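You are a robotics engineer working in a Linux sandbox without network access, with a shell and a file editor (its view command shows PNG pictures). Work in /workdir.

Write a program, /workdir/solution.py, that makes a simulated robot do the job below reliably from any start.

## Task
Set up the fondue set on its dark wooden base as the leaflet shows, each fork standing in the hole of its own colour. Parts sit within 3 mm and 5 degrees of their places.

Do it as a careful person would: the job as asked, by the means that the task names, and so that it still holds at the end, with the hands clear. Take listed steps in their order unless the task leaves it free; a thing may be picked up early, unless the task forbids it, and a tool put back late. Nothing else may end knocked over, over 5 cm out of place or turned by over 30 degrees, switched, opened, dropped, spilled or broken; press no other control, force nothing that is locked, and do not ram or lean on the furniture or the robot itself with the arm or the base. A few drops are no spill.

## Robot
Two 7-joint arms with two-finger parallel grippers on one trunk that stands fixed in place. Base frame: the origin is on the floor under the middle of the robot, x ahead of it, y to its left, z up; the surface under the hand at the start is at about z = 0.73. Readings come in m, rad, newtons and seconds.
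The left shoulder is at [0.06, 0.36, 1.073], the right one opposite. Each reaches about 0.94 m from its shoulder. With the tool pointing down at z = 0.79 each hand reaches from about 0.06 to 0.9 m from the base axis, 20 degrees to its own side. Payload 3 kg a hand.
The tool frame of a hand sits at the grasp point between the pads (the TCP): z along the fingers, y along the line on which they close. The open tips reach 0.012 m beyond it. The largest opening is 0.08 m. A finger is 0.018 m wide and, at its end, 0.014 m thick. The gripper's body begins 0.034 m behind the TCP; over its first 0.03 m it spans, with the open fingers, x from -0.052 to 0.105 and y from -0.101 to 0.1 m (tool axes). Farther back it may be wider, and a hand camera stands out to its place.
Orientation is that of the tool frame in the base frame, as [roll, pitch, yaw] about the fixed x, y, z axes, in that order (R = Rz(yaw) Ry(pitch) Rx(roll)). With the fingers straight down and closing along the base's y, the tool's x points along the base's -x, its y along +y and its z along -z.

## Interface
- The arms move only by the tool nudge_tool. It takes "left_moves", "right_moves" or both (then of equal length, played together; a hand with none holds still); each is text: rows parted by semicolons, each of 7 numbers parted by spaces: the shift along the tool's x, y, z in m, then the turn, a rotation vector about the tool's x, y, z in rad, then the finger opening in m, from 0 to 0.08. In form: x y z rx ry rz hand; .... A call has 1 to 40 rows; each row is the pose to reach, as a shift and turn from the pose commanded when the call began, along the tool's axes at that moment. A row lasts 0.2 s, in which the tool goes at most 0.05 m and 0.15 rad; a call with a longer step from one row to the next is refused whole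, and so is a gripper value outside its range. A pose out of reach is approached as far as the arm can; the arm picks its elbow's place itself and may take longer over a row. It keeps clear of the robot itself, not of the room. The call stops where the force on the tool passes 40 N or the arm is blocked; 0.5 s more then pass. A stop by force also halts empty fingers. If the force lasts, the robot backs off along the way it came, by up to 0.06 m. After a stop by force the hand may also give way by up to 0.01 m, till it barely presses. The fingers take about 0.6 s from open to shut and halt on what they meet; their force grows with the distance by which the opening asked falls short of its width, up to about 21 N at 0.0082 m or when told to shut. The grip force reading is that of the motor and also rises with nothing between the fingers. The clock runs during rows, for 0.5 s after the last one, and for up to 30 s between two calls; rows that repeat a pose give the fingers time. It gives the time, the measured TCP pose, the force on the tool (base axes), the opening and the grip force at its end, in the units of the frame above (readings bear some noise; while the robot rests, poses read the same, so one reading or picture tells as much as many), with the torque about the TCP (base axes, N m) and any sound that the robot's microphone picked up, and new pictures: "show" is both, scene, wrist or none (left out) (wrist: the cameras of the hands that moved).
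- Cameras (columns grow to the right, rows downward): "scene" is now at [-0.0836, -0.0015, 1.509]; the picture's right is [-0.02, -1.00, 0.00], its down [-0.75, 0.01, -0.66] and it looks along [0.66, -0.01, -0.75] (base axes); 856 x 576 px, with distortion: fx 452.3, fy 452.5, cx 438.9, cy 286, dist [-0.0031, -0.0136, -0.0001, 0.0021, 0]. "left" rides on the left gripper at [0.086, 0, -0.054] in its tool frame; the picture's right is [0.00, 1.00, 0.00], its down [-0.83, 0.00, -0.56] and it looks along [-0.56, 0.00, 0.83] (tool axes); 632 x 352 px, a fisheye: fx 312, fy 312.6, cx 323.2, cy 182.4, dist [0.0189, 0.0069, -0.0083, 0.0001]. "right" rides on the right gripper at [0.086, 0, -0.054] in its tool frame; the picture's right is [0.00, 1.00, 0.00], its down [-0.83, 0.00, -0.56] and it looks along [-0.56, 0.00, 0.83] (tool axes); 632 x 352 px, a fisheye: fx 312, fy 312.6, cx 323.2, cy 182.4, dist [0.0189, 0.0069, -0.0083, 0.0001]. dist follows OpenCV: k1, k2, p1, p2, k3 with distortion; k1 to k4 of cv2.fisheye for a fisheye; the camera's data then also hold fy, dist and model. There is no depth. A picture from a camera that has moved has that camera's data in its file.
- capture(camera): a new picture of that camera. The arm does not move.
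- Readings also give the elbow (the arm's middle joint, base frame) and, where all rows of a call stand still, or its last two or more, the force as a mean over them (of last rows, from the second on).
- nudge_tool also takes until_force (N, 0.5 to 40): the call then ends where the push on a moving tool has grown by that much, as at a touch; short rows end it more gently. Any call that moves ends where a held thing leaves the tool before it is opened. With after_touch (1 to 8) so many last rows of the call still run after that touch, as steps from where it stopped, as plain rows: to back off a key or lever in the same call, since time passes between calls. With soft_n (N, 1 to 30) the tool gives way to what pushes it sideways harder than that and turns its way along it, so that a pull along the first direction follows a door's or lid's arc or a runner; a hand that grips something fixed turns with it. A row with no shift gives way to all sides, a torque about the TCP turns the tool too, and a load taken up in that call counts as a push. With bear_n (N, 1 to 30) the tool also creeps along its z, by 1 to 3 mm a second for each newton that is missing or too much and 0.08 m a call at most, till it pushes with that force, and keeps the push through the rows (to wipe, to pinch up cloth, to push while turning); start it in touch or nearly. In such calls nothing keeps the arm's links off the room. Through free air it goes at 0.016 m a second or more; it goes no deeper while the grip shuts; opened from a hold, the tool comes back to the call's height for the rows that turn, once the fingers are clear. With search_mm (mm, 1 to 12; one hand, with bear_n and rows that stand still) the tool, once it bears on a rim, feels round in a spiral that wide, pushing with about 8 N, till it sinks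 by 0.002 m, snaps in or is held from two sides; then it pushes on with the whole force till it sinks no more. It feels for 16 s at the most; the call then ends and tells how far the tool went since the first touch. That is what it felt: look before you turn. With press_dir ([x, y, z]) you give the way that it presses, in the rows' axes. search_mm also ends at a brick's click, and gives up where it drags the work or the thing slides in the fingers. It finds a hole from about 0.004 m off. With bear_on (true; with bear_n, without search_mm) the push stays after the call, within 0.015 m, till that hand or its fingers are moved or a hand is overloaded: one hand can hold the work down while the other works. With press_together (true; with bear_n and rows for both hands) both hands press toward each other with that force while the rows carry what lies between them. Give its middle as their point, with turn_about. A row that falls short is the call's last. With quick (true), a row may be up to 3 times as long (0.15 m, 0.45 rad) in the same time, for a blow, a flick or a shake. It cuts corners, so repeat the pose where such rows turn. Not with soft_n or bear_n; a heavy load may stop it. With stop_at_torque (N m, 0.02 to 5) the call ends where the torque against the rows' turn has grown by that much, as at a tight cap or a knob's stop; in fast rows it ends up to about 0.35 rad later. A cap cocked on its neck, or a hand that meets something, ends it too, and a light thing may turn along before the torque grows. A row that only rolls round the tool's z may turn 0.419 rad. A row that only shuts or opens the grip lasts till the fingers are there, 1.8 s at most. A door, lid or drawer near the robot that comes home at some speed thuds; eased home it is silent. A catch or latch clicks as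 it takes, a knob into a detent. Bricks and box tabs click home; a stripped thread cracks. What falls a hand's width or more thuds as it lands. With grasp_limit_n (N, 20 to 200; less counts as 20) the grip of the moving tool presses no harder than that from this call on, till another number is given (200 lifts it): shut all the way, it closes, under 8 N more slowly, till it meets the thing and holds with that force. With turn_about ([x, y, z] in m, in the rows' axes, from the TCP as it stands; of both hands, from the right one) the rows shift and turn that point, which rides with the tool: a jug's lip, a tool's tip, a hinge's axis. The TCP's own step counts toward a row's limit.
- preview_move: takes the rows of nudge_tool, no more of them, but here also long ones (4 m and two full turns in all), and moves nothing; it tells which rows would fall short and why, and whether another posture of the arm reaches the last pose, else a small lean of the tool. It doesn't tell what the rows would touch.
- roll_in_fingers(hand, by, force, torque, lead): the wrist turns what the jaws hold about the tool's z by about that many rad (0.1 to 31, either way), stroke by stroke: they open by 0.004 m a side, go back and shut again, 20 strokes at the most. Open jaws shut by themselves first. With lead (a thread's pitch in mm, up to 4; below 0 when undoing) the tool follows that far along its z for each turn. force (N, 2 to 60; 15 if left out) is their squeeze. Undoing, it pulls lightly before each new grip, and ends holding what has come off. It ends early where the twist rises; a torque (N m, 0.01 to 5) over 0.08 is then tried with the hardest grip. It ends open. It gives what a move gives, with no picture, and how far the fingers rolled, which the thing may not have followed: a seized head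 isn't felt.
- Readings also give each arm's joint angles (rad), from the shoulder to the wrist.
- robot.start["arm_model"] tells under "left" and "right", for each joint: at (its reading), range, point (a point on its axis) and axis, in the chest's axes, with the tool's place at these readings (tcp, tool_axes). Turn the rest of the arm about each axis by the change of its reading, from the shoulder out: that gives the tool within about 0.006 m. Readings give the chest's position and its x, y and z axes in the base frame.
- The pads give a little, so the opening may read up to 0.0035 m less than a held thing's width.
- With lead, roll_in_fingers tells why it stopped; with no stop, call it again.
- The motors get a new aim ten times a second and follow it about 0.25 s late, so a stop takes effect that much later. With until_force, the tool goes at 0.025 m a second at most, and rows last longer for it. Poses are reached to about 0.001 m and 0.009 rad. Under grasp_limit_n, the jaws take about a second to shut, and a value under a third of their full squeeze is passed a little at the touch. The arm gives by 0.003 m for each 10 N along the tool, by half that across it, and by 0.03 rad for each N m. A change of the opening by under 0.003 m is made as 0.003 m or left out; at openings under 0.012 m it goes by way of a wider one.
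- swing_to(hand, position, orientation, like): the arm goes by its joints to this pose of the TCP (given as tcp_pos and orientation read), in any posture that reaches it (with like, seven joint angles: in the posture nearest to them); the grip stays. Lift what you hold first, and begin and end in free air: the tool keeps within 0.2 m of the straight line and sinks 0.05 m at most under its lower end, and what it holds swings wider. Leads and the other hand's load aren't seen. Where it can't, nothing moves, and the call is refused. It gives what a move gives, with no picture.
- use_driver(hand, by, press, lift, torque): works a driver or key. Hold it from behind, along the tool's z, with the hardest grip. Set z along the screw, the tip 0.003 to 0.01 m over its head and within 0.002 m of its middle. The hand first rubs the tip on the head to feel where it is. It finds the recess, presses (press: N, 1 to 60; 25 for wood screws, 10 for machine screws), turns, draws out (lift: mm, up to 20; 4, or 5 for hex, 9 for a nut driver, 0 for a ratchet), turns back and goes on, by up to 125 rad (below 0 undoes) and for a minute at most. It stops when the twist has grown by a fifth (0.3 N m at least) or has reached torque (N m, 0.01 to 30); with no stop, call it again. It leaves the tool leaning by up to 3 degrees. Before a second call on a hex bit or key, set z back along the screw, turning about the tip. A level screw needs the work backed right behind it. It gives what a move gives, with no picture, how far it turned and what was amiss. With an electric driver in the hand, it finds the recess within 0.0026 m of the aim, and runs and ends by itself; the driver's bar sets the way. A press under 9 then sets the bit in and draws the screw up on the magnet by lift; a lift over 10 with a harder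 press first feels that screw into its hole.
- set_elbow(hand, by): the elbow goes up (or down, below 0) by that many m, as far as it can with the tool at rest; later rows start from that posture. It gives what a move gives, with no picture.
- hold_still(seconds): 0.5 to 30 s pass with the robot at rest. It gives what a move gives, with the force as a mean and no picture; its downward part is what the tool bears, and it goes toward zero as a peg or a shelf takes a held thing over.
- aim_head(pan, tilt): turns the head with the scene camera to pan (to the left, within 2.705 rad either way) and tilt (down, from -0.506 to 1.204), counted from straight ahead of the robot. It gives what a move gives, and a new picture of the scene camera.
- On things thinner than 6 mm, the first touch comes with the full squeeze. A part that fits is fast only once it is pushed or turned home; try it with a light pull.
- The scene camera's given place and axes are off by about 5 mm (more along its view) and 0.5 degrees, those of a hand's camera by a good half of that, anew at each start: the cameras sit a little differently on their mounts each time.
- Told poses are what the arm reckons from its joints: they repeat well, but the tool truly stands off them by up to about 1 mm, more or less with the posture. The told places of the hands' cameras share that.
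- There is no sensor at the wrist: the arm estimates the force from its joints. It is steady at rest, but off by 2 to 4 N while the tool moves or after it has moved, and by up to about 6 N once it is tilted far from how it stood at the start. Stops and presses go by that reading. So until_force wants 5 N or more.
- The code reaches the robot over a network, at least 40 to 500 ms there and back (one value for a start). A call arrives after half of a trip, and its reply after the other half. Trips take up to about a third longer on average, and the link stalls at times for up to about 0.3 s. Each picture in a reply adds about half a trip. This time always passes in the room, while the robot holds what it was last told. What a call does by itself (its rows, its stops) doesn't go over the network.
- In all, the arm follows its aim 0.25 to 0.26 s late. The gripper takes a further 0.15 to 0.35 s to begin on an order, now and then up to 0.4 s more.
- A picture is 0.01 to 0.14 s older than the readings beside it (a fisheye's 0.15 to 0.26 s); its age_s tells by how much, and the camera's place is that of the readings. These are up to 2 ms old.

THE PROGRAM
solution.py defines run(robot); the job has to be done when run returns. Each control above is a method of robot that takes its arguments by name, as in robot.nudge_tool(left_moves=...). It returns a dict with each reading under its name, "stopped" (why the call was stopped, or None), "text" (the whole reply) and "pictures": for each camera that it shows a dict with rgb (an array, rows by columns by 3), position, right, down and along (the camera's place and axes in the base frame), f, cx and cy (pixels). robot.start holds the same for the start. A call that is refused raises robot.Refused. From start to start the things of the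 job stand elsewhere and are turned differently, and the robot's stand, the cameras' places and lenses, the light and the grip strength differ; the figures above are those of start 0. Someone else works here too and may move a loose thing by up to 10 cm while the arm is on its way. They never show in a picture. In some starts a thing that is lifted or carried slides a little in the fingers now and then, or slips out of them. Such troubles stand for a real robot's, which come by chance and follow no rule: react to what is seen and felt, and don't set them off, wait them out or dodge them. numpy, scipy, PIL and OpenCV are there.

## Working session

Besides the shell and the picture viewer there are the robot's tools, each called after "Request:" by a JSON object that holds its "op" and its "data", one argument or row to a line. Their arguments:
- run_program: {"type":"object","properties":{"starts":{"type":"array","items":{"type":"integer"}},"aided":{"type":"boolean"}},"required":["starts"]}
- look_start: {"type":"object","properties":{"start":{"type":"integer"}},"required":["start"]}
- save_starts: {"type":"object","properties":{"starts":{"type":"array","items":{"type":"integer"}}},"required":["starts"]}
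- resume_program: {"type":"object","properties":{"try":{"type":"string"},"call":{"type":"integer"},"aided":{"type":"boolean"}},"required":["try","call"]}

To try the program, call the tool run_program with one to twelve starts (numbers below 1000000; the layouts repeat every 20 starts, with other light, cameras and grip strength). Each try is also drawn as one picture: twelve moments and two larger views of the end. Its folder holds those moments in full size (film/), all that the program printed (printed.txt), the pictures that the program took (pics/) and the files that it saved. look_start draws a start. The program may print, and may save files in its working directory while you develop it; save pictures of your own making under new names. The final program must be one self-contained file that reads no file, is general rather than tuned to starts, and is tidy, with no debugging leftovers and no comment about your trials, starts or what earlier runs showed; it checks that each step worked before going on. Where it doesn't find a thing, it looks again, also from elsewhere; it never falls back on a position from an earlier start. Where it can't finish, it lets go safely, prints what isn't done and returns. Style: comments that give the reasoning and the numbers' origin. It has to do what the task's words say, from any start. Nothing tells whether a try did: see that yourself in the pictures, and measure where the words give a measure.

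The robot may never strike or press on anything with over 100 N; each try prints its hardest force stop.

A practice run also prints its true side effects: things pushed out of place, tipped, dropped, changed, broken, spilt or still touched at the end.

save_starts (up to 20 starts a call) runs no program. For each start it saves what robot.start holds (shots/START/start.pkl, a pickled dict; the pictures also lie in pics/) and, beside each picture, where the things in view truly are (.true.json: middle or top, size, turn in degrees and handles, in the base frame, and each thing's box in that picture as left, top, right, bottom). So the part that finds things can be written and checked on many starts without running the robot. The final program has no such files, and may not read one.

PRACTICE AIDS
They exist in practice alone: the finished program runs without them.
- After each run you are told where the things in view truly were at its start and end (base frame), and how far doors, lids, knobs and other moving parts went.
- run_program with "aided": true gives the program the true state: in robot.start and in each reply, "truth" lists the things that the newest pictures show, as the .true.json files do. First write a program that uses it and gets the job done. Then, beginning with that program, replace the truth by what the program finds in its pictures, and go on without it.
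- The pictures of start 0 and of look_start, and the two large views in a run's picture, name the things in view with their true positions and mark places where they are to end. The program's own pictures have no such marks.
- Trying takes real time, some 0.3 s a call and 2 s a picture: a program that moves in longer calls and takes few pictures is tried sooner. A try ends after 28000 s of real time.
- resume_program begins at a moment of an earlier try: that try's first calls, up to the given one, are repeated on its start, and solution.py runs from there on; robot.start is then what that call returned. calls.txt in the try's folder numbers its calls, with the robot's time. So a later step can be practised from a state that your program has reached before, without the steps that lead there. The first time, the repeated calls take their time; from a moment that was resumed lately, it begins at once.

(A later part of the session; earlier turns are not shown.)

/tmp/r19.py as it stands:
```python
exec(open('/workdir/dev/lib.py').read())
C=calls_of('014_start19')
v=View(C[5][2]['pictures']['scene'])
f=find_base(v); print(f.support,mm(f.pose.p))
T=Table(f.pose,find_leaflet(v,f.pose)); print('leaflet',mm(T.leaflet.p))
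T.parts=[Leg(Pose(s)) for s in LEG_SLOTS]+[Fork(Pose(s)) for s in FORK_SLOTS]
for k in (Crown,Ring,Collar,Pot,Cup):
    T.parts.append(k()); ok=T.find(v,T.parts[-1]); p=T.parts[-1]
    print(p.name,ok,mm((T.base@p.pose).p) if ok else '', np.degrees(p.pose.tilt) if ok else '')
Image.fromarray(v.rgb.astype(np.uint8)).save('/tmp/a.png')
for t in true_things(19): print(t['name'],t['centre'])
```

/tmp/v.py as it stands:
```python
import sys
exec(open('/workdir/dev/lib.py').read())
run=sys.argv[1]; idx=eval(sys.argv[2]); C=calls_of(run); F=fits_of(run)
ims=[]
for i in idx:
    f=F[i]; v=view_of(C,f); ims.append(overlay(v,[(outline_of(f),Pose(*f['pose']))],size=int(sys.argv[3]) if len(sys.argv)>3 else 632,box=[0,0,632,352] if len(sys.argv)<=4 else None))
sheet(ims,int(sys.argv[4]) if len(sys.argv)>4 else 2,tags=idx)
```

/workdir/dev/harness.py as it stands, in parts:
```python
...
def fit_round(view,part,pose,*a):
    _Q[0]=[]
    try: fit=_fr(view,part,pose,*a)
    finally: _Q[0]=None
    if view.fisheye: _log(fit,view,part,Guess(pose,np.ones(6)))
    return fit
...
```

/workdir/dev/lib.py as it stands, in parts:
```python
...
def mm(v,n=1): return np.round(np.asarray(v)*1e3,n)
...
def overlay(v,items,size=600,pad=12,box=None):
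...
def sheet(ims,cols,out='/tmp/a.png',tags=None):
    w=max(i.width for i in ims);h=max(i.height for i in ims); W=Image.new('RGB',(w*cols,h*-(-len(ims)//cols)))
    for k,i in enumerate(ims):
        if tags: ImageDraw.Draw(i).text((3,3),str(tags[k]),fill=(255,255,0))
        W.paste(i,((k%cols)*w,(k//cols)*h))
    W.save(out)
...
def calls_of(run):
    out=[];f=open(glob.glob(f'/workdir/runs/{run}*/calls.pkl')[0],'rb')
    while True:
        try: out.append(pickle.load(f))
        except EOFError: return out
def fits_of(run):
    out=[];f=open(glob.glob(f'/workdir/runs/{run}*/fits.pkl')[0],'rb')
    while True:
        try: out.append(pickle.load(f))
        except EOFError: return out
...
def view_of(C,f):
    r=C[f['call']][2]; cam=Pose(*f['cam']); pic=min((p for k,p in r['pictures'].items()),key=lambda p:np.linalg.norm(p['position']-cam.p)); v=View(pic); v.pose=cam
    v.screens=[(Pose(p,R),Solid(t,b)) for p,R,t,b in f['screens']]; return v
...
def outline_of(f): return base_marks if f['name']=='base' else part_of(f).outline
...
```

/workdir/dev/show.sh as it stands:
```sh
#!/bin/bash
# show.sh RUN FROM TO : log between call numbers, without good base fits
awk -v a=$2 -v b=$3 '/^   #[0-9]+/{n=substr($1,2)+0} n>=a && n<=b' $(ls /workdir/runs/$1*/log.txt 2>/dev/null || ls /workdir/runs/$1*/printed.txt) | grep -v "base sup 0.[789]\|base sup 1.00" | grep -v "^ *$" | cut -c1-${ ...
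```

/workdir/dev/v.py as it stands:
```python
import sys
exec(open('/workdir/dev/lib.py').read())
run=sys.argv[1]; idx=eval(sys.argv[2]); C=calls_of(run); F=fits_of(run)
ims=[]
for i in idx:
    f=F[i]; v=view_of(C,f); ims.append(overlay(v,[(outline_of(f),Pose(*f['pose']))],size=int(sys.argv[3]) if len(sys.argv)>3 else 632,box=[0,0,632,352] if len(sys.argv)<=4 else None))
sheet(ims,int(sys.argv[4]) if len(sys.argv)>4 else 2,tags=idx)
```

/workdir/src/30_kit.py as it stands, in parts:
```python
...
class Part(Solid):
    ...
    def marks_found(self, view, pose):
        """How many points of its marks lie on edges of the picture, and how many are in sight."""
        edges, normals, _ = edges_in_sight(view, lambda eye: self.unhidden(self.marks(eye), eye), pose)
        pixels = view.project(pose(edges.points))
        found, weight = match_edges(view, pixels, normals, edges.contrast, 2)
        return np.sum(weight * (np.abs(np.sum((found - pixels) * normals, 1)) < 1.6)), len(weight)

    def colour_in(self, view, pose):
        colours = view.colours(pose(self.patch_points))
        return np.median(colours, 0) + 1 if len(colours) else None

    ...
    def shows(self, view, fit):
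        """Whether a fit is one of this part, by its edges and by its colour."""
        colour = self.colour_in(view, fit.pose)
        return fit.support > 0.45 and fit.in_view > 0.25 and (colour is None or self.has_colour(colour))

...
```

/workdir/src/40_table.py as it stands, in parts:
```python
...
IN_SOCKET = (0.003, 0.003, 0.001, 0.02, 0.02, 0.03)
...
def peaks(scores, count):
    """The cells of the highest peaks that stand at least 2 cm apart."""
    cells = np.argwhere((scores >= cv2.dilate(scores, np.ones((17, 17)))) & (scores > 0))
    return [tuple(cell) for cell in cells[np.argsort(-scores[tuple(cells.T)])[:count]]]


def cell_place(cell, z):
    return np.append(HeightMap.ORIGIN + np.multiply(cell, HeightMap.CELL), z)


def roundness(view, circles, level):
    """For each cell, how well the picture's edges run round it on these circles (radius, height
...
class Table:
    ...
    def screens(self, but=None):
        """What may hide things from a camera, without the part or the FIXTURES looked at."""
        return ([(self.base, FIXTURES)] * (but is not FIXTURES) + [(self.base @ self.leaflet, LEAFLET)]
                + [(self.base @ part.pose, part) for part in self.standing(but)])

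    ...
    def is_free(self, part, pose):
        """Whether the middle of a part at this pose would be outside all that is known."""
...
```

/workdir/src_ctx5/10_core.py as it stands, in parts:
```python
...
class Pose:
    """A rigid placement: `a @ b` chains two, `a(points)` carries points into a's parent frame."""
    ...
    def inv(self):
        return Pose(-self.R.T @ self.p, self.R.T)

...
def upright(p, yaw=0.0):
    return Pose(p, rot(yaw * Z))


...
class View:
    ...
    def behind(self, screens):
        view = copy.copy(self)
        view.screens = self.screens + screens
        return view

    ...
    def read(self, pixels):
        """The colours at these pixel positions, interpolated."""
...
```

View /tmp/a.png

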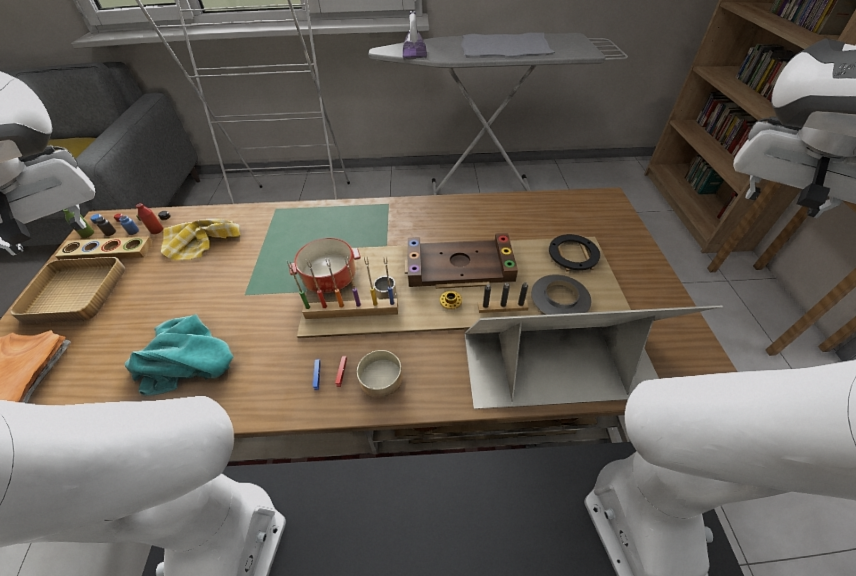

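```bash
cd /workdir; cat >> /tmp/r19.py <<'E'
T.parts=T.parts[:9]
for k in (Crown,Cup):
  part=k(); level=T.base.p[2]
  for cell in peaks(roundness(v,part.circles,level),8):
    pose=upright(cell_place(cell,level)); vv=v.behind(T.screens(part))
    fit=fit_round(vv,part,pose,.005,.1); c=part.colour_in(vv,fit.pose)
    print(part.name,mm(pose.p,0),'sup %.2f view %.2f'%(fit.support,fit.in_view),mm(fit.pose.p,0),c,part.shows(vv,fit),T.is_free(part,T.base.inv()@pose), part.marks_found(vv,fit.pose) if part.period else '')
E
python /tmp/r19.py | tail -16; cat dev/t_parts.py
```

```text
crown [555. -70. 740.] sup 0.70 view 1.00 [554. -69. 740.] [151.47232  125.720375  61.32186 ] True True (np.float64(49.970288520384955), 78)
crown [ 718. -235.  740.] sup 0.45 view 0.03 [ 717. -233.  739.] None False False (np.float64(0.0), 0)
crown [618. 105. 740.] sup 0.34 view 0.85 [619. 109. 741.] [84.74545 81.60688 76.6898 ] False True (np.float64(30.614902317277792), 63)
crown [562. 103. 740.] sup 0.74 view 0.32 [565. 102. 741.] [99.09799  86.84744  70.270905] True True (np.float64(5.023195003393272), 9)
crown [ 662. -240.  740.] sup 0.28 view 0.11 [ 663. -240.  740.] [126.28241 107.64773  82.55553] False False (np.float64(4.0), 6)
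crown [812. 848. 740.] sup 0.21 view 1.00 [812. 850. 741.] [153.9732  141.63585  97.80882] False True (np.float64(22.55733735157324), 75)
crown [810. 910. 740.] sup 0.23 view 1.00 [811. 910. 740.] [167.91345  144.60114  100.529305] False True (np.float64(14.420776405762437), 73)
crown [805. 970. 740.] sup 0.30 view 1.00 [804. 969. 738.] [151.49472 130.61661 100.37965] False True (np.float64(28.103108145671087), 73)
cup [788. 898. 740.] sup 0.61 view 1.00 [785. 896. 740.] [84.61235  61.938362 38.84484 ] False True 
cup [ 675. -103.  740.] sup 0.39 view 1.00 [ 677. -100.  740.] [68.30742  56.084415 50.014732] False False 
cup [785. 832. 740.] sup 0.50 view 1.00 [785. 834. 739.] [87.3293   70.999756 45.05744 ] False True 
cup [592. 103. 740.] sup 0.63 view 0.87 [594. 101. 740.] [72.19736 69.47828 64.14057] True True 
cup [780. 953. 740.] sup 0.45 view 1.00 [781. 952. 740.] [100.90126  94.14546  90.0048 ] False True 
cup [528. -68. 740.] sup 0.39 view 1.00 [529. -69. 739.] [107.78181   84.07717   34.177887] False True 
cup [ 525. -345.  740.] sup 0.31 view 1.00 [ 527. -349.  742.] [107.06734   91.386765  69.3342  ] False True 
cup [538. 100. 740.] sup 0.40 view 0.75 [540.  98. 741.] [181.64088 163.99884 133.1969 ] False False 
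exec(open('/workdir/dev/lib.py').read())
R={k:[] for k in NAMES}; ims=[]
for n in eval(sys.argv[1]):
    t0=time.time(); st=start_of(n); v=View(st['pictures']['scene']); f=find_base(v); T=Table(f.pose,find_leaflet(v,f.pose)); tb=true_base(n); line_=[]
    for name in ('burner crown','pot ring','splash collar','cheese pot','burner cup'):
        k=NAMES[name]; part=type(k)(); T.parts.append(part); ok=T.find(v,part); t=[t for t in true_things(n) if t['name']==name][0]
        if not ok: line_.append(k.name+' MISSING'); continue
        P=tb@part.pose; c=np.median(v.colours((T.base@part.pose)(k.patch_points)),0)+1
        line_.append('%s %.0f/%.0f/%.0f b%.2f'%(k.name,1e3*np.linalg.norm(P(k.height/2*Z)-t['centre']),np.degrees(P.tilt)-t['tilt'],np.degrees(wrap(P.yaw-np.radians(t['yaw']),k.period or 1e-9)),c[2]/c[0]))
    T.parts+=[Leg(Pose(p)) for p in LEG_SLOTS]+[Fork(Pose(p)) for p in FORK_SLOTS]
    T.note_clutter(v); t1=time.time(); H=T.heights()
    print(n,mm(T.leaflet.p[:2],0),' | '.join(line_),'%.1fs %.2fs'%(t1-t0,time.time()-t1),flush=True)
    if len(ims)<6:
        p=v.read(v.project(HeightMap.places(.73))); h=np.clip((H.heights-.725)/.1,0,1)[...,None]**.6*255*np.ones(3); ims.append(Image.fromarray(np.hstack([a[60:470,90:660][::-1,::-1] for a in (p,h)]).astype(np.uint8)).resize((948,341)))
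sheet(ims,2)
```

```bash
cd /workdir; grep -n "does not go in" runs/014_start8/log.txt; dev/show.sh 014_start8 168 196 | cut -c1-190
```

```text
472:fork: the fork does not go in
   #168 t587 L rows 26 {'show': 'wrist'} -> p [624.5  83.7 982.8] F [ 0.  -1.  -0.2] w 18.1  
      fit[152] fork sup 0.59 view 0.78 p [625.1  84.  739.4] d [ 1.2  1.3 -0.1] tilt 0.9 yaw 90.0 | vs truth [-2.4 -0.6  0.4] tilt 0.0 yaw 90.0
   plan fork left score 0.85 lean 30 target [127. -50.  10.]
PICK fork
   #169 t592 L rows 19 {'until_force': 8} -> p [622.1  84.1 913.6] F [ 0.4 -1.4 -0.1] w 18.1  
   #170 t594 L rows 3 {} -> p [622.3  84.1 914. ] F [ 0.5 -1.1  0.2] w 8.0  
   #171 t597 L rows 11 {'show': 'wrist'} -> p [622.1  84.7 979.3] F [ 0.4 -1.6 -1.1] w 8.0  
      fit[153] fork sup 0.90 view 1.00 p [625.2  84.6 806.7] d [ 0.5 -0.   1.7] tilt 0.2 yaw 90.0 held1 tcp [  0.1   2.7 172.9] | vs truth [-0.  -0.1  2.7] tilt 0.0 yaw 90.0
INSERT fork
   #172 t603 L rows 21 {} -> p [791.9  67.6 986.1] F [ 0.6 -1.2 -1.6] w 8.0  
   #173 t606 L rows 8 {'show': 'wrist'} -> p [829.6  24.3 987.8] F [ 1.5 -0.5 -1.9] w 8.0  
      fit[154] fork sup 0.74 view 1.00 p [828.2  25.6 815.5] d [0.5 1.1 0. ] tilt 0.5 yaw -90.1 held0 tcp [  0.1   2.5 172.9] | vs truth [0.7 0.  2.5] tilt 0.0 yaw -90.0
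   #174 t609 L rows 10 {'until_force': 8, 'show': 'wrist'} -> p [829.3  26.3 966.1] F [ 1.3 -1.2 -0.6] w 8.0  
      fit[156] fork sup 0.68 view 1.00 p [828.   27.8 794.1] d [-0.3 -0.   0.3] tilt 0.4 yaw -90.2 held0 tcp [  0.3   3.  172.6] | vs truth [0.4 0.3 3.1] tilt 0.0 yaw -90.0
   #175 t612 L rows 4 {'until_force': 8, 'show': 'wrist'} -> p [829.5  26.3 961.2] F [ 1.7 -0.7  0. ] w 8.0  
      fit[158] fork sup 0.73 view 1.00 p [827.4  27.4 789.3] d [-0.4 -0.1  0.1] tilt 0.4 yaw -90.2 held0 tcp [  0.2   3.1 172.5] | vs truth [ 0.1 -0.   3.3] tilt 0.0 yaw -90.0
   #176 t615 L rows 5 {'until_force': 8, 'show': 'wrist'} -> p [829.5  26.2 962.3] F [ 1.6 -0.9 -0.4] w 8.0  
      fit[160] fork sup 0.74 view 1.00 p [827.5  27.6 790.6] d [0.1 0.2 0.1] tilt 0.4 yaw -90.2 held0 tcp [  0.2   2.9 172.4] | vs truth [0.2 0.  3.6] tilt 1.0 yaw -90.0
   #177 t617 L rows 4 {'until_force': 8, 'show': 'wrist'} -> p [830.4  26.2 961. ] F [ 1.3 -1.5 -0.1] w 8.0  
      fit[162] fork sup 0.68 view 0.87 p [825.8  28.3 782.7] d [-2.9  0.5 -6.4] tilt 0.8 yaw -90.2 held2 tcp [ -0.2   3.4 178.9] | vs truth [-1.2  0.2 -3.3] tilt 1.0 yaw -90.0
      fit[163] base sup 0.68 view 0.25 p [778.5 -99.3 741. ] d [0.1 0.2 0.1] tilt 0.0 yaw 90.1 
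   #178 t622 L rows 35 {'until_force': 6} -> p [832.7  26.  959.1] F [ 0.7 -1.   0.1] w 8.0 TOUCH 
   #179 t624 L rows 5 {'show': 'wrist'} -> p [833.5  26.1 970.5] F [ 1.4 -1.9 -2.5] w 8.0  
      fit[164] fork sup 0.58 view 1.00 p [828.9  27.9 792.3] d [-0.   0.2  0.2] tilt 0.9 yaw -90.2 held0 tcp [ -0.2   3.4 178.7] | vs truth [-1.1 -0.2 -2.7] tilt 0.0 yaw -90.0
   #180 t626 L rows 6 {'until_force': 8, 'show': 'wrist'} -> p [831.3  27.7 973.2] F [ 1.5 -1.4 -1.7] w 8.0  
      fit[166] fork sup 0.64 view 1.00 p [828.1  28.3 795.3] d [-0.  -0.1  0.1] tilt 0.2 yaw -90.2 held0 tcp [ -0.2   3.3 178.6] | vs truth [-0.7  0.1 -2.7] tilt 1.0 yaw -90.0
   #181 t629 L rows 4 {'until_force': 8, 'show': 'wrist'} -> p [831.7  27.4 967.4] F [ 1.5 -1.4 -2. ] w 8.0  
      fit[168] fork sup 0.60 view 1.00 p [827.9  27.7 789.8] d [-0.4 -0.3 -0. ] tilt 0.3 yaw -90.3 held0 tcp [ -0.1   3.1 178.6] | vs truth [-0.5  0.6 -2.2] tilt 1.0 yaw -90.0
      fit[169] base sup 0.67 view 0.26 p [778.6 -99.4 741. ] d [0.1 0.  0.3] tilt 0.0 yaw 90.1 
   #182 t632 L rows 32 {'until_force': 6} -> p [831.5  26.9 958.8] F [ 1.6 -1.6 -1.1] w 8.0 TOUCH 
   #183 t634 L rows 5 {'show': 'wrist'} -> p [831.6  27.1 971.1] F [ 2.  -2.1 -3.1] w 8.0  
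      fit[170] fork sup 0.62 view 1.00 p [827.9  27.8 793.2] d [0.3 0.3 0.2] tilt 0.3 yaw -90.3 held0 tcp [ -0.1   3.  178.4] | vs truth [-0.7  0.5 -2.8] tilt 1.0 yaw -90.0
      fit[171] base sup 0.66 view 0.27 p [778.2 -99.4 740.6] d [-0.4  0.  -0.4] tilt 0.0 yaw 90.1 
   #184 t637 L rows 5 {'until_force': 8, 'show': 'wrist'} -> p [831.4  27.1 972.5] F [ 1.6 -1.5 -2.4] w 8.0  
      fit[172] fork sup 0.66 view 1.00 p [828.3  27.7 794.8] d [0.3 0.1 0.2] tilt 0.2 yaw -90.3 held0 tcp [ -0.2   3.1 178.2] | vs truth [-0.5  0.4 -3.2] tilt 1.0 yaw -90.0
      fit[173] base sup 0.66 view 0.27 p [778.4 -99.6 740.8] d [ 0.3 -0.2  0.2] tilt 0.0 yaw 90.1 
   #185 t639 L rows 4 {'until_force': 8, 'show': 'wrist'} -> p [831.5  27.3 967.2] F [ 1.7 -1.2 -1.9] w 8.0  
      fit[174] fork sup 0.57 view 1.00 p [827.8  27.9 789.7] d [-0.6 -0.1  0.1] tilt 0.4 yaw -90.3 held0 tcp [ -0.1   2.8 178.2] | vs truth [-0.6  0.7 -2.3] tilt 1.0 yaw -90.0
      fit[175] base sup 0.67 view 0.25 p [778.3 -99.4 740.8] d [-0.2  0.3 -0. ] tilt 0.0 yaw 90.1 
   #186 t643 L rows 32 {'until_force': 6} -> p [832.5  26.2 959. ] F [ 2.9 -1.2 -1.1] w 8.0 TOUCH 
   #187 t660 L rows 5 {'bear_n': 10, 'search_mm': 4} -> p [832.6  26.5 957.9] F [-0.1 -1.1  7. ] w 8.0  clock: 660.5 | left_tcp_pos: [0.8326, 0.0265, 0.9579] | left_orientatio
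   #188 t662 L rows 1 {} -> p [832.9  26.3 957.9] F [ 0.2 -0.9  4.5] w 8.0  
   #189 t663 L rows 5 {'show': 'wrist'} -> p [832.8  27.5 966.3] F [ 1.4 -1.  -2.5] w 8.0  
INSERT fork
   #190 t669 L rows 22 {} -> p [676.4 103.3 987.6] F [ 1.3 -0.6  0.7] w 8.0  
   #191 t671 L rows 8 {'show': 'wrist'} -> p [621.3  86.  985.2] F [ 1.1 -0.2 -1.2] w 8.0  
      fit[176] fork sup 0.90 view 1.00 p [623.2  85.9 809. ] d [-2.2  0.1  1.9] tilt 1.1 yaw 90.2 held1 tcp [  0.1   5.2 176.2] | vs truth [ 1.1  0.1 -2. ] tilt 1.0 yaw 91.0
      fit[177] base sup 0.61 view 0.19 p [777.8 -99.8 740.1] d [-0.5 -0.4 -0.7] tilt 0.0 yaw 90.2 
   #192 t675 L rows 11 {'until_force': 8, 'show': 'wrist'} -> p [617.1  85.2 959.6] F [ 1.  -0.8 -0.3] w 8.0  
      fit[178] fork sup 0.88 view 1.00 p [625.7  85.7 784.2] d [ 0.4  0.3 -0.1] tilt 1.1 yaw 90.2 held0 tcp [  0.1   5.2 176.3] | vs truth [ 0.9 -0.4 -1.9] tilt 2.0 yaw 91.0
      fit[179] base sup 0.59 view 0.19 p [777.8 -99.7 740.4] d [0.  0.1 0.3] tilt 0.0 yaw 90.1 
   #193 t677 L rows 4 {'until_force': 8, 'show': 'wrist'} -> p [617.2  85.5 954.9] F [ 0.6 -1.   0.5] w 8.0  
      fit[180] fork sup 0.88 view 1.00 p [625.4  85.7 779.1] d [-0.3  0.1 -0.1] tilt 0.9 yaw 90.3 held0 tcp [  0.1   5.3 176.4] | vs truth [ 0.8 -0.4 -1.9] tilt 2.0 yaw 91.0
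      fit[181] base sup 0.66 view 0.19 p [777.8 -99.7 740.2] d [-0.1  0.  -0.3] tilt 0.0 yaw 90.1 
   #194 t685 L rows 32 {'until_force': 6} -> p [617.6  84.5 912.7] F [ 1.6 -0.1  0.3] w 8.0 TOUCH 
   #195 t686 L rows 1 {} -> p [617.8  85.1 913.9] F [ 1.6 -1.  -0.5] w 8.0  
   #196 t688 L rows 3 {} -> p [617.8  85.2 913.9] F [ 1.4 -0.5 -0.2] w 18.1  
```

```bash
cd /workdir; python dev/v.py 014_start8 "[154,158,160,162,164,174]" 420 3; dev/show.sh 014_start8 196 222 | cut -c1-190; grep "#187" runs/014_start8/log.txt | cut -c1-100; python - <<'E'
import pickle
exec(open('/workdir/dev/lib.py').read())
C=calls_of('014_start8')
print(C[187][2]['text']); print(C[186][2]['text'])
E
```

```text
   #196 t688 L rows 3 {} -> p [617.8  85.2 913.9] F [ 1.4 -0.5 -0.2] w 18.1  
   #197 t691 L rows 9 {'show': 'wrist'} -> p [617.1  85.2 983.3] F [ 1.1 -0.9 -0.6] w 18.1  
      fit[182] fork sup 0.74 view 0.78 p [627.4  84.8 740. ] d [ 2.  -0.5  0. ] tilt 1.7 yaw 90.2 | vs truth [-1.4  0.2  1. ] tilt 0.0 yaw 91.0
fork: the fork does not go in
REVIEW 
CARRY fork
   plan fork left score 0.86 lean 30 target [127. -50.  10.]
   #198 t693 L rows 3 {'show': 'wrist'} -> p [621.3  85.4 984.3] F [ 1.  -1.5 -0.4] w 18.1  
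      fit[183] fork sup 0.95 view 0.78 p [627.5  84.5 740. ] d [ 0.1 -0.3  0. ] tilt 0.5 yaw 90.1 | vs truth [ 0.7 -0.1  1. ] tilt 0.0 yaw 91.0
   plan fork left score 0.84 lean 30 target [127. -50.  10.]
PICK fork
   #199 t698 L rows 19 {'until_force': 8} -> p [626.   85.1 914.3] F [ 1.1 -0.8  0.4] w 18.1  
   #200 t700 L rows 3 {} -> p [626.   85.  914.4] F [ 1.1 -0.8  0.6] w 8.0  
   #201 t702 L rows 11 {'show': 'wrist'} -> p [626.1  85.6 979.7] F [ 1.  -0.5 -0.8] w 8.0  
      fit[184] fork sup 0.89 view 1.00 p [625.8  85.4 805.9] d [-1.5  0.2 -0.2] tilt 0.2 yaw 90.2 held0 tcp [  0.1  -0.3 174.6] | vs truth [-0.2 -0.4  1.9] tilt 0.0 yaw 90.0
INSERT fork
   #202 t708 L rows 21 {} -> p [791.5  69.6 987. ] F [ 1.4  0.5 -1.9] w 8.0  
   #203 t711 L rows 8 {'show': 'wrist'} -> p [827.2  26.6 989. ] F [ 2.2 -1.2 -2.8] w 8.0  
      fit[185] fork sup 0.66 view 1.00 p [828.1  25.9 815.5] d [ 0.5 -0.2  0.1] tilt 0.3 yaw -89.7 held0 tcp [  0.   -0.6 174.5] | vs truth [1.1 0.5 1.5] tilt 0.0 yaw -90.0
   #204 t714 L rows 10 {'until_force': 8, 'show': 'wrist'} -> p [826.9  29.4 967.9] F [ 2.2 -1.9 -1.1] w 8.0  
      fit[187] fork sup 0.72 view 1.00 p [827.4  28.7 794.3] d [-0.4  0.1  0.3] tilt 0.2 yaw -89.7 held0 tcp [ -0.2   0.1 174.2] | vs truth [0.2 0.  2.3] tilt 0.0 yaw -90.0
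   #205 t716 L rows 4 {'until_force': 8, 'show': 'wrist'} -> p [827.8  28.1 962.7] F [ 2.4 -2.  -0.4] w 8.0  
      fit[189] fork sup 0.69 view 1.00 p [827.9  27.3 788.9] d [-0.7 -0.1 -0. ] tilt 0.3 yaw -89.7 held0 tcp [ -0.   -0.  174.3] | vs truth [ 0.2 -0.2  1.9] tilt 0.0 yaw -90.0
   #206 t724 L rows 31 {'until_force': 6} -> p [828.2  27.9 924.5] F [ 1.6 -0.6 -1.3] w 8.0 TOUCH 
   #207 t725 L rows 1 {} -> p [828.2  27.8 925.4] F [ 1.9 -0.6 -1.9] w 8.0  
   #208 t727 L rows 3 {} -> p [828.2  27.9 925.5] F [ 1.8 -0.6 -1.7] w 18.1  
   #209 t730 L rows 10 {'show': 'wrist'} -> p [827.8  28.  995.5] F [ 1.1 -1.4 -2.7] w 18.1  
      fit[192] fork sup 0.61 view 0.76 p [828.   27.7 750.5] d [-0.3  0.5  0. ] tilt 0.3 yaw -89.9 | vs truth [0.1 0.3 1.5] tilt 0.0 yaw -90.0
   => fork off [-0.   0.2  0. ] tilt 0.3 yaw -180.0 misfit 0.06
CARRY fork
   plan fork left score 0.67 lean 15 target [127.   0.  10.]
   #210 t736 L rows 21 {} -> p [664.  175.7 987.6] F [ 1.3 -1.5 -1.3] w 18.1  
   #211 t738 L rows 7 {'show': 'wrist'} -> p [625.4 210.1 984.7] F [ 1.2 -1.6 -0.8] w 18.1  
      fit[193] fork sup 0.75 view 0.77 p [626.  210.  740.3] d [ 0.1  0.2 -0. ] tilt 0.3 yaw 90.0 | vs truth [ 0.6 -0.8  1.3] tilt 0.0 yaw 90.0
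   plan fork left score 0.60 lean 8 target [127.   0.  10.]
   #212 t740 L rows 6 {'show': 'wrist'} -> p [624.8 210.5 985.4] F [ 1.8  0.6 -0.8] w 18.1  
      fit[194] fork sup 0.76 view 0.77 p [625.8 210.3 740.2] d [-0.2  0.3 -0.1] tilt 0.4 yaw 90.0 | vs truth [ 0.3 -0.4  1.2] tilt 0.0 yaw 90.0
   plan fork left score 0.60 lean 8 target [127.   0.  10.]
PICK fork
   #213 t745 L rows 18 {'until_force': 8} -> p [624.6 210.9 914.5] F [ 0.9 -1.   0.4] w 18.1  
   #214 t747 L rows 3 {} -> p [624.7 211.  914.8] F [ 1.  -0.8  0.2] w 8.0  
   #215 t750 L rows 11 {'show': 'wrist'} -> p [624.6 210.7 980. ] F [ 1.4 -0.8 -4.2] w 8.0  
      fit[195] fork sup 0.64 view 1.00 p [626.  209.1 805.3] d [ 0.6 -0.8 -0.8] tilt 0.8 yaw 90.1 held0 tcp [  0.1  -0.5 175.3] | vs truth [-0.   0.1  1.3] tilt 0.0 yaw 90.0
INSERT fork
   #216 t754 L rows 12 {'show': 'wrist'} -> p [778.9  26.8 989.4] F [ 1.6 -0.9 -1. ] w 8.0  
      fit[196] fork sup 0.79 view 1.00 p [776.4  27.4 814.8] d [-2.9  0.1  0.3] tilt 0.7 yaw 90.1 held0 tcp [  0.1  -0.4 175.1] | vs truth [-1.4  0.3  0.8] tilt 0.0 yaw 90.0
   #217 t757 L rows 9 {'until_force': 8, 'show': 'wrist'} -> p [777.4  26.7 969.4] F [ 2.3 -1.3 -0.4] w 8.0  
      fit[198] fork sup 0.82 view 1.00 p [777.9  27.2 794.6] d [ 1.3  0.1 -0. ] tilt 0.2 yaw 90.1 held0 tcp [  0.1  -0.2 175.1] | vs truth [-0.4  0.1  0.6] tilt 0.0 yaw 90.0
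   #218 t760 L rows 4 {'until_force': 8, 'show': 'wrist'} -> p [777.5  26.8 963.2] F [ 1.2 -1.8 -0.3] w 8.0  
      fit[200] fork sup 0.82 view 1.00 p [778.4  27.2 788.7] d [0.4 0.  0.2] tilt 0.4 yaw 90.1 held0 tcp [  0.2  -0.5 174.9] | vs truth [-0.4  0.   0.7] tilt 0.0 yaw 90.0
   #219 t762 L rows 5 {'until_force': 8, 'show': 'wrist'} -> p [776.5  26.7 963.4] F [ 1.4 -1.5  0. ] w 8.0  
      fit[202] fork sup 0.81 view 1.00 p [777.5  27.2 789.2] d [0.2 0.  0.2] tilt 0.6 yaw 90.1 held0 tcp [  0.2  -0.8 174.7] | vs truth [-0.5 -0.   1.2] tilt 0.0 yaw 90.0
   #220 t770 L rows 32 {'until_force': 6} -> p [777.3  25.8 924.8] F [ 1.3 -1.1 -2.2] w 8.0 TOUCH 
   #221 t771 L rows 1 {} -> p [777.3  25.8 925.4] F [ 1.3 -0.8 -2.6] w 8.0  
   #222 t773 L rows 3 {} -> p [777.3  25.8 925.5] F [ 1.3 -1.  -2.4] w 18.1  
   #187 t660 L rows 5 {'bear_n': 10, 'search_mm': 4} -> p [832.6  26.5 957.9] F [-0.1 -1.1  7. ] w 8
clock: 660.5
left_tcp_pos: [0.8326, 0.0265, 0.9579]
left_orientation: [3.129, -0.529, 0.006]
left_contact_force: [-0.1, -1.1, 7.0]
left_mean force: [1.49, -0.92, 5.98]
left_torque: [0.04, 0.22, 0.22]
left_gripper_width: 0.008
left_grasp_force: 28.9
left_joint angles: [0.386, 0.862, 0.059, 1.215, -0.426, 0.611, -2.433]
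left_elbow: [0.33, 0.2452, 1.216]
right_tcp_pos: [0.4204, -0.6199, 1.119]
right_orientation: [3.14, 0.005, 2.546]
right_contact_force: [0.1, -0.9, 0.1]
right_mean force: [-0.71, -1.55, 0.01]
right_torque: [-0.02, -0.13, 0.22]
right_gripper_width: 0.0181
right_grasp_force: 0.1
right_joint angles: [-0.021, -0.412, -0.539, 2.313, -0.222, 1.19, 0.155]
right_elbow: [-0.0021, -0.401, 1.3909]
left joints allow a turn about the tool's z of: [1.396, -5.061]
the left tool went since the first touch: [-0.0001, 0.0005, -0.001]
chest position: [-0.0004, -0.0, 1.0729]
chest axes: [[1.0, 0.0, 0.0003], [0.0, 1.0, 0.0], [-0.0003, 0.0, 1.0]]
head pan, tilt: [0.012, 0.792]
clock: 643.1
left_tcp_pos: [0.8325, 0.0262, 0.959]
left_orientation: [3.138, -0.524, 0.002]
left_contact_force: [2.9, -1.2, -1.1]
left_torque: [0.12, 0.11, 0.15]
left_gripper_width: 0.008
left_grasp_force: 29.0
left_joint angles: [0.4, 0.864, 0.044, 1.206, -0.41, 0.625, -2.442]
left_elbow: [0.3289, 0.243, 1.216]
right_tcp_pos: [0.4207, -0.6199, 1.1189]
right_orientation: [3.14, 0.005, 2.546]
right_contact_force: [-1.4, -1.4, -0.6]
right_torque: [0.08, -0.24, 0.12]
right_gripper_width: 0.0181
right_grasp_force: 0.0
right_joint angles: [-0.019, -0.412, -0.539, 2.313, -0.222, 1.19, 0.155]
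right_elbow: [-0.0021, -0.401, 1.3909]
left joints allow a turn about the tool's z of: [1.396, -5.061]
chest position: [-0.0001, -0.0, 1.0729]
chest axes: [[1.0, 0.0, 0.0], [0.0, 1.0, 0.0], [0.0, 0.0, 1.0]]
head pan, tilt: [0.012, 0.792]
stopped in row 10 (left hand): the force on the tool changed by as much as was asked; the commanded pose now lies on the row's line, as far along as the tool got
```

View /tmp/a.png

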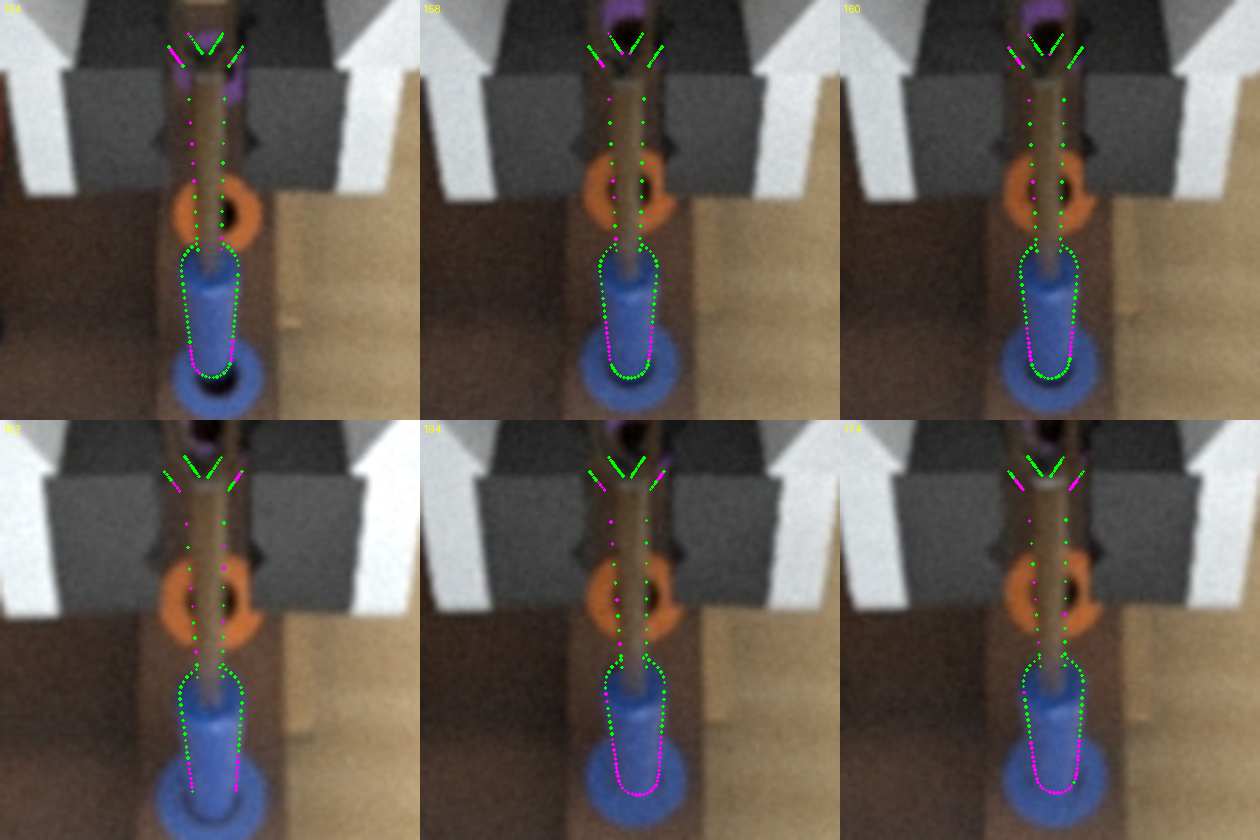

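```bash
cd /workdir; cat > /tmp/lowf.py <<'E'
exec(open('/workdir/dev/lib.py').read())
ims=[];tags=[]
for run in ('014_start1','014_start8','014_start4','013_start3','014_start19'):
    F=fits_of(run); C=None
    S=[(i,f) for i,f in enumerate(F) if f['name']=='fork' and np.allclose(f['sigma'],IN_SOCKET)]
    print(run,len(S),np.round(np.sort([f['support'] for i,f in S])[:12],2))
    for i,f in sorted(S,key=lambda a:a[1]['support']):
        if 0.3<f['support']<0.62 and len([t for t in tags if run in t])<4:
            C=C or calls_of(run); v=view_of(C,f); ims.append(overlay(v,[(outline_of(f),Pose(*f['pose']))],size=330)); tags.append('%s %d #%d %.2f'%(run,i,f['call'],f['support']))
sheet(ims,4,tags=tags)
E
python /tmp/lowf.py
```

```text
014_start1 737 [0. 0. 0. 0. 0. 0. 0. 0. 0. 0. 0. 0.]
014_start8 47 [0.   0.   0.   0.   0.02 0.02 0.03 0.05 0.06 0.08 0.2  0.21]
014_start4 746 [0. 0. 0. 0. 0. 0. 0. 0. 0. 0. 0. 0.]
013_start3 24 [0.56 0.65 0.66 0.69 0.72 0.72 0.74 0.76 0.77 0.78 0.78 0.79]
014_start19 18 [0.69 0.7  0.74 0.76 0.77 0.79 0.79 0.8  0.8  0.81 0.82 0.82]
```

View /tmp/a.png

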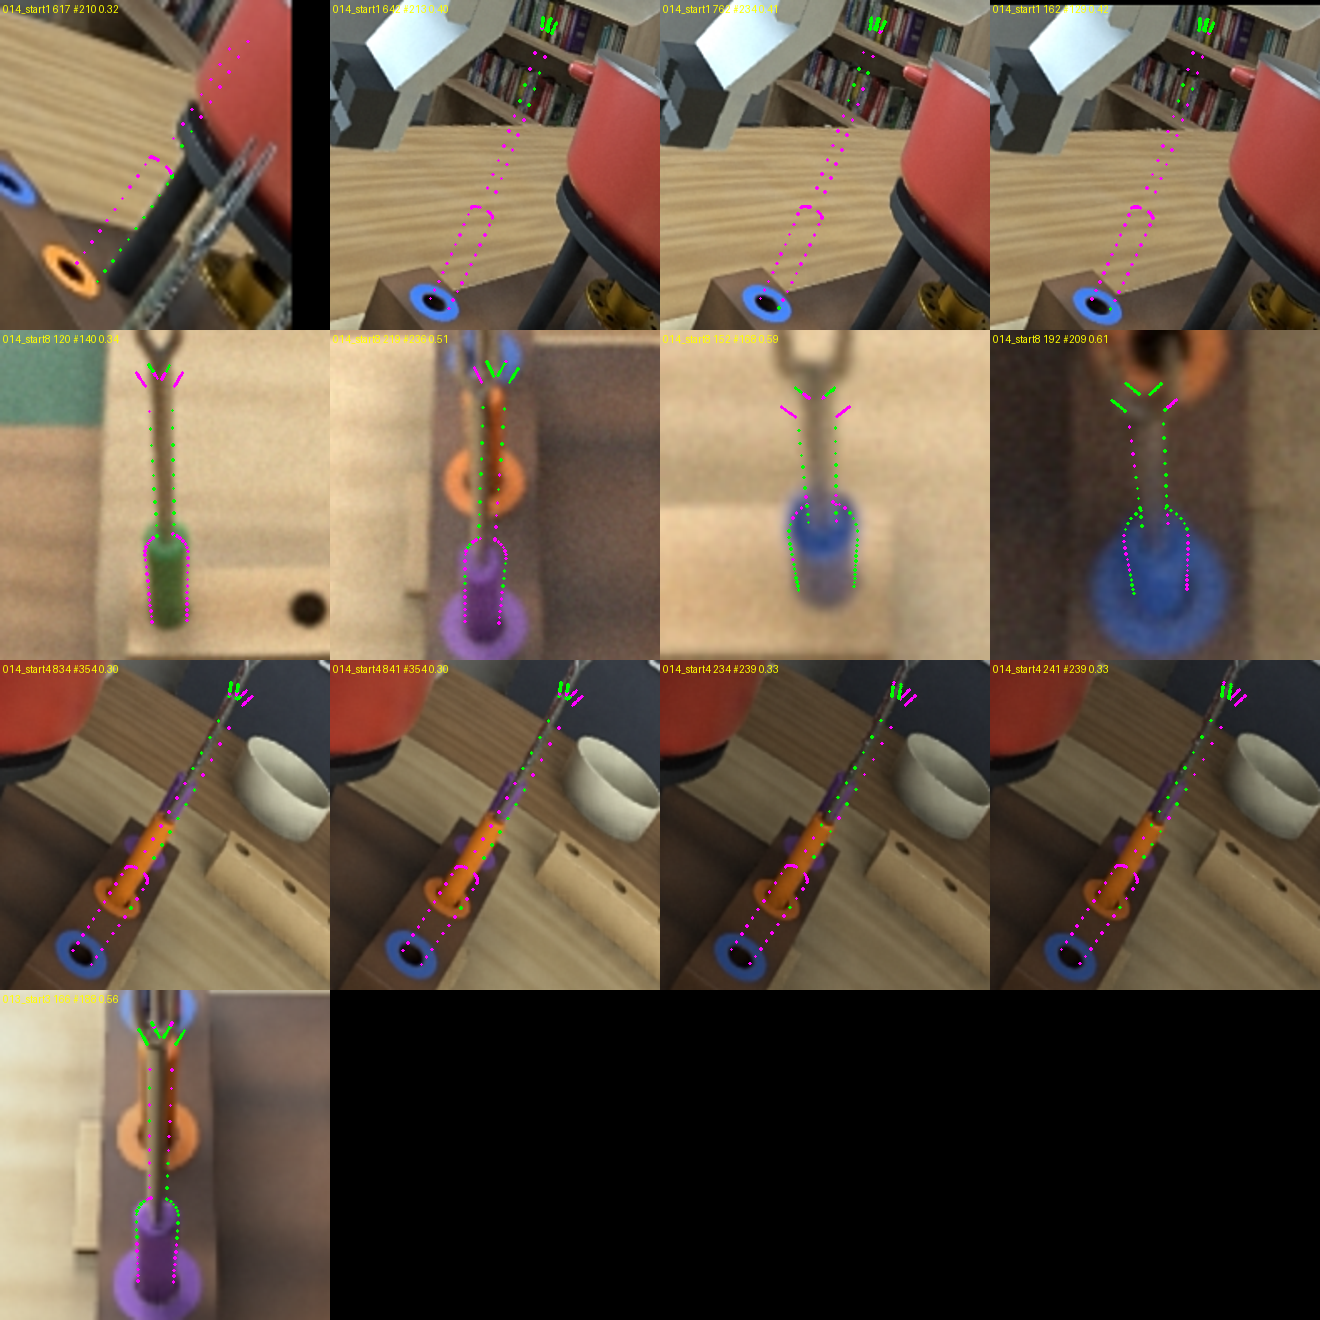

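```bash
cd /workdir; for r in runs/01*; do f=$r/log.txt; [ -f $f ] || f=$r/printed.txt; echo == $r $(grep -c "^PICK" $f) picks; grep -n -B2 "left the tool\|slipped out\|slid too far" $f | grep -v "fit\[" | cut -c1-150 | head -14; done; dev/show.sh 014_start8 136 143 | cut -c1-170 | head -40
```

```text
== runs/010_start0 16 picks
== runs/010_start8 0 picks
== runs/011_start1 14 picks
202-   #75 t199 R rows 3 {} -> p [ 803.2 -522.6  780.1] F [-0.9 -0.2  0.5] w 43.9  
203-   #76 t202 R rows 10 {'show': 'wrist'} -> p [ 803.  -522.7  850.5] F [-1.9 -1.9 -0.3] w 43.9  
204:ring: stopped in row 4 (right hand): the held thing left the tool; the commanded pose is now the measured one
--
514-   #193 t538 R rows 3 {} -> p [575.1 194.4 957.3] F [-0.2 -1.  -1.9] w 22.1  
515-   #194 t540 R rows 10 {'show': 'wrist'} -> p [ 575.   194.6 1027.6] F [-0.6 -3.  -1.6] w 22.1  
516:fork: stopped in row 6 (right hand): the held thing left the tool; the commanded pose is now the measured one
--
534-   #195 t548 R rows 34 {} -> p [ 419.5 -620.6 1118.9] F [ 0.3 -2.6 -0.8] w 22.1  
535-                                                                                                                                                  
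536:TROUBLES ['#74 stopped in row 4 (right hand): the held thing left the tool; the comma', '#116 the pot does not go in', '#131 the pot is not seen i
== runs/011_start2 12 picks
== runs/011_start3 14 picks
== runs/011_start8 12 picks
== runs/012_start4 picks
== runs/013_start3 15 picks
133-   #56 t154 R rows 10 {'show': 'wrist'} -> p [ 517.7 -243.9  898.9] F [ 0.2 -1.4 -0.7] w 29.9  
135:leg: the leg has slid too far in the fingers to be carried
--
474-   #192 t570 R rows 20 {} -> p [ 420.8 -620.1 1118.7] F [-0.1 -2.8 -0.7] w 18.0  
475:TROUBLES ['#49 the leg has slid too far in the fingers to be carried']
== runs/014_start1 9 picks
297-   #121 t358 R rows 10 {'show': 'wrist'} -> p [ 547.2   57.6 1138.5] F [0.1 0.4 0. ] w 18.1  
299:fork: stopped in row 9 (right hand): the held thing left the tool; the commanded pose is now the measured one
== runs/014_start19 7 picks
== runs/014_start4 19 picks
284-   #112 t375 L rows 10 {'show': 'wrist'} -> p [735.9 143.9 912.5] F [ 1.8  1.5 -0.5] w 29.9  
286:leg: stopped in row 7 (left hand): the held thing left the tool; the commanded pose is now the measured one
--
581:fork: stopped in row 11 (right hand): the held thing left the tool; the commanded pose is now the measured one
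== runs/014_start8 16 picks
   #136 t468 R rows 3 {} -> p [ 778.3 -228.1  926.6] F [-0.2 -1.7  0.7] w 18.1  
   #137 t470 R rows 9 {'show': 'wrist'} -> p [ 778.1 -228.5  996.6] F [0.1 0.2 0.8] w 18.1  
      fit[119] fork sup 0.76 view 0.75 p [ 778.4 -228.   749.5] d [ 1.3  0.6 -0.1] tilt 0.9 yaw 89.9 | vs truth [-1.2 -2.1  0.5] tilt 0.0 yaw 90.0
   => fork off [ 0.5  0.3 -0.1] tilt 0.9 yaw -0.1 misfit 0.19
CARRY fork
   plan fork left score 0.67 lean 0 target [227. 152.   0.]
   #138 t473 L rows 3 {} -> p [ 421.2  620.4 1118.5] F [ 1.8  0.4 -0.3] w 17.5  
   #139 t478 R rows 22 {} -> p [ 420.1 -619.3 1118.4] F [ 0.6 -0.6  0.8] w 18.1  
   #140 t483 L rows 19 {'show': 'wrist'} -> p [624.4 292.  985.2] F [ 2.2 -0.7 -0.5] w 17.5  
      fit[120] fork sup 0.34 view 0.78 p [623.3 294.1 739.2] d [-1.8  2.  -0.2] tilt 1.1 yaw 89.9 NOSHOW | vs truth [-3.5 -0.5  0.2] tilt 0.0 yaw 90.0
SEEK fork
   #141 t485 L rows 6 {'show': 'wrist'} -> p [ 541.4  292.  1029.9] F [ 0.9 -1.1  0. ] w 17.5  
      fit[121] fork sup 0.61 view 0.77 p [625.2 294.1 739.4] d [0. 2. 0.] tilt 0.4 yaw 89.9 | vs truth [-0.2 -0.5  0.4] tilt 0.0 yaw 90.0
      fit[122] fork sup 0.21 view 0.78 p [629.6 128.9 739.7] d [4.4 3.4 0.2] tilt 2.4 yaw 90.0 NOSHOW | vs truth [  7.9 -37.6   0.7] tilt 0.0 yaw 90.0
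      fit[123] fork sup 0.00 view 0.77 p [625.3 251.3 739.6] d [-0.1 -0.1 -0. ] tilt 0.1 yaw 90.0 NOSHOW | vs truth [ 0.2 40.2  0.6] tilt 0.0 yaw 90.0
      fit[124] fork sup 0.61 view 0.77 p [624.9 294.4 739.5] d [-0.4  0.9 -0. ] tilt 0.2 yaw 90.0 | vs truth [-0.4 -0.4  0.5] tilt 0.0 yaw 90.0
      fit[125] fork sup 0.02 view 0.43 p [ 727.4 -228.4  749.6] d [ 0.3  0.1 -0. ] tilt 0.1 yaw 90.0 NOSHOW | vs truth [-50.5  -2.4   0.6] tilt 0.0 yaw 90.0
      fit[126] fork sup 0.20 view 0.75 p [730.1  29.3 749.4] d [ 2.9  3.9 -0.1] tilt 1.9 yaw 89.9 NOSHOW | vs truth [106.  -53.1  10.4] tilt 0.0 yaw 90.0
      fit[127] fork sup 0.06 view 0.75 p [773.4  21.9 749.4] d [-3.9 -3.5 -0.2] tilt 2.4 yaw 89.9 NOSHOW | vs truth [144.4 -65.9  10.3] tilt 0.0 yaw 90.0
      fit[128] fork sup 0.02 view 0.75 p [827.   25.  749.6] d [-0.2 -0.3 -0. ] tilt 0.2 yaw 90.0 NOSHOW | vs truth [200.8 -60.2  10.6] tilt 0.0 yaw 90.0
   plan fork left score 0.67 lean 0 target [227. 152.   0.]
   #142 t489 L rows 6 {'show': 'wrist'} -> p [625.  294.1 984. ] F [ 0.2 -0.8 -0.2] w 17.5  
      fit[129] fork sup 0.63 view 0.77 p [625.5 294.9 739.5] d [ 0.5  0.5 -0.1] tilt 0.1 yaw 90.0 | vs truth [0.4 0.  0.5] tilt 0.0 yaw 90.0
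   plan fork left score 0.67 lean 0 target [227. 152.   0.]
PICK fork
   #143 t494 L rows 18 {'until_force': 8} -> p [624.8 295.3 914.6] F [ 1.3 -0.4  0.1] w 17.5  grep: runs/012_start4/printed.txt: No such file or directory
grep: runs/012_start4/printed.txt: No such file or directory
```

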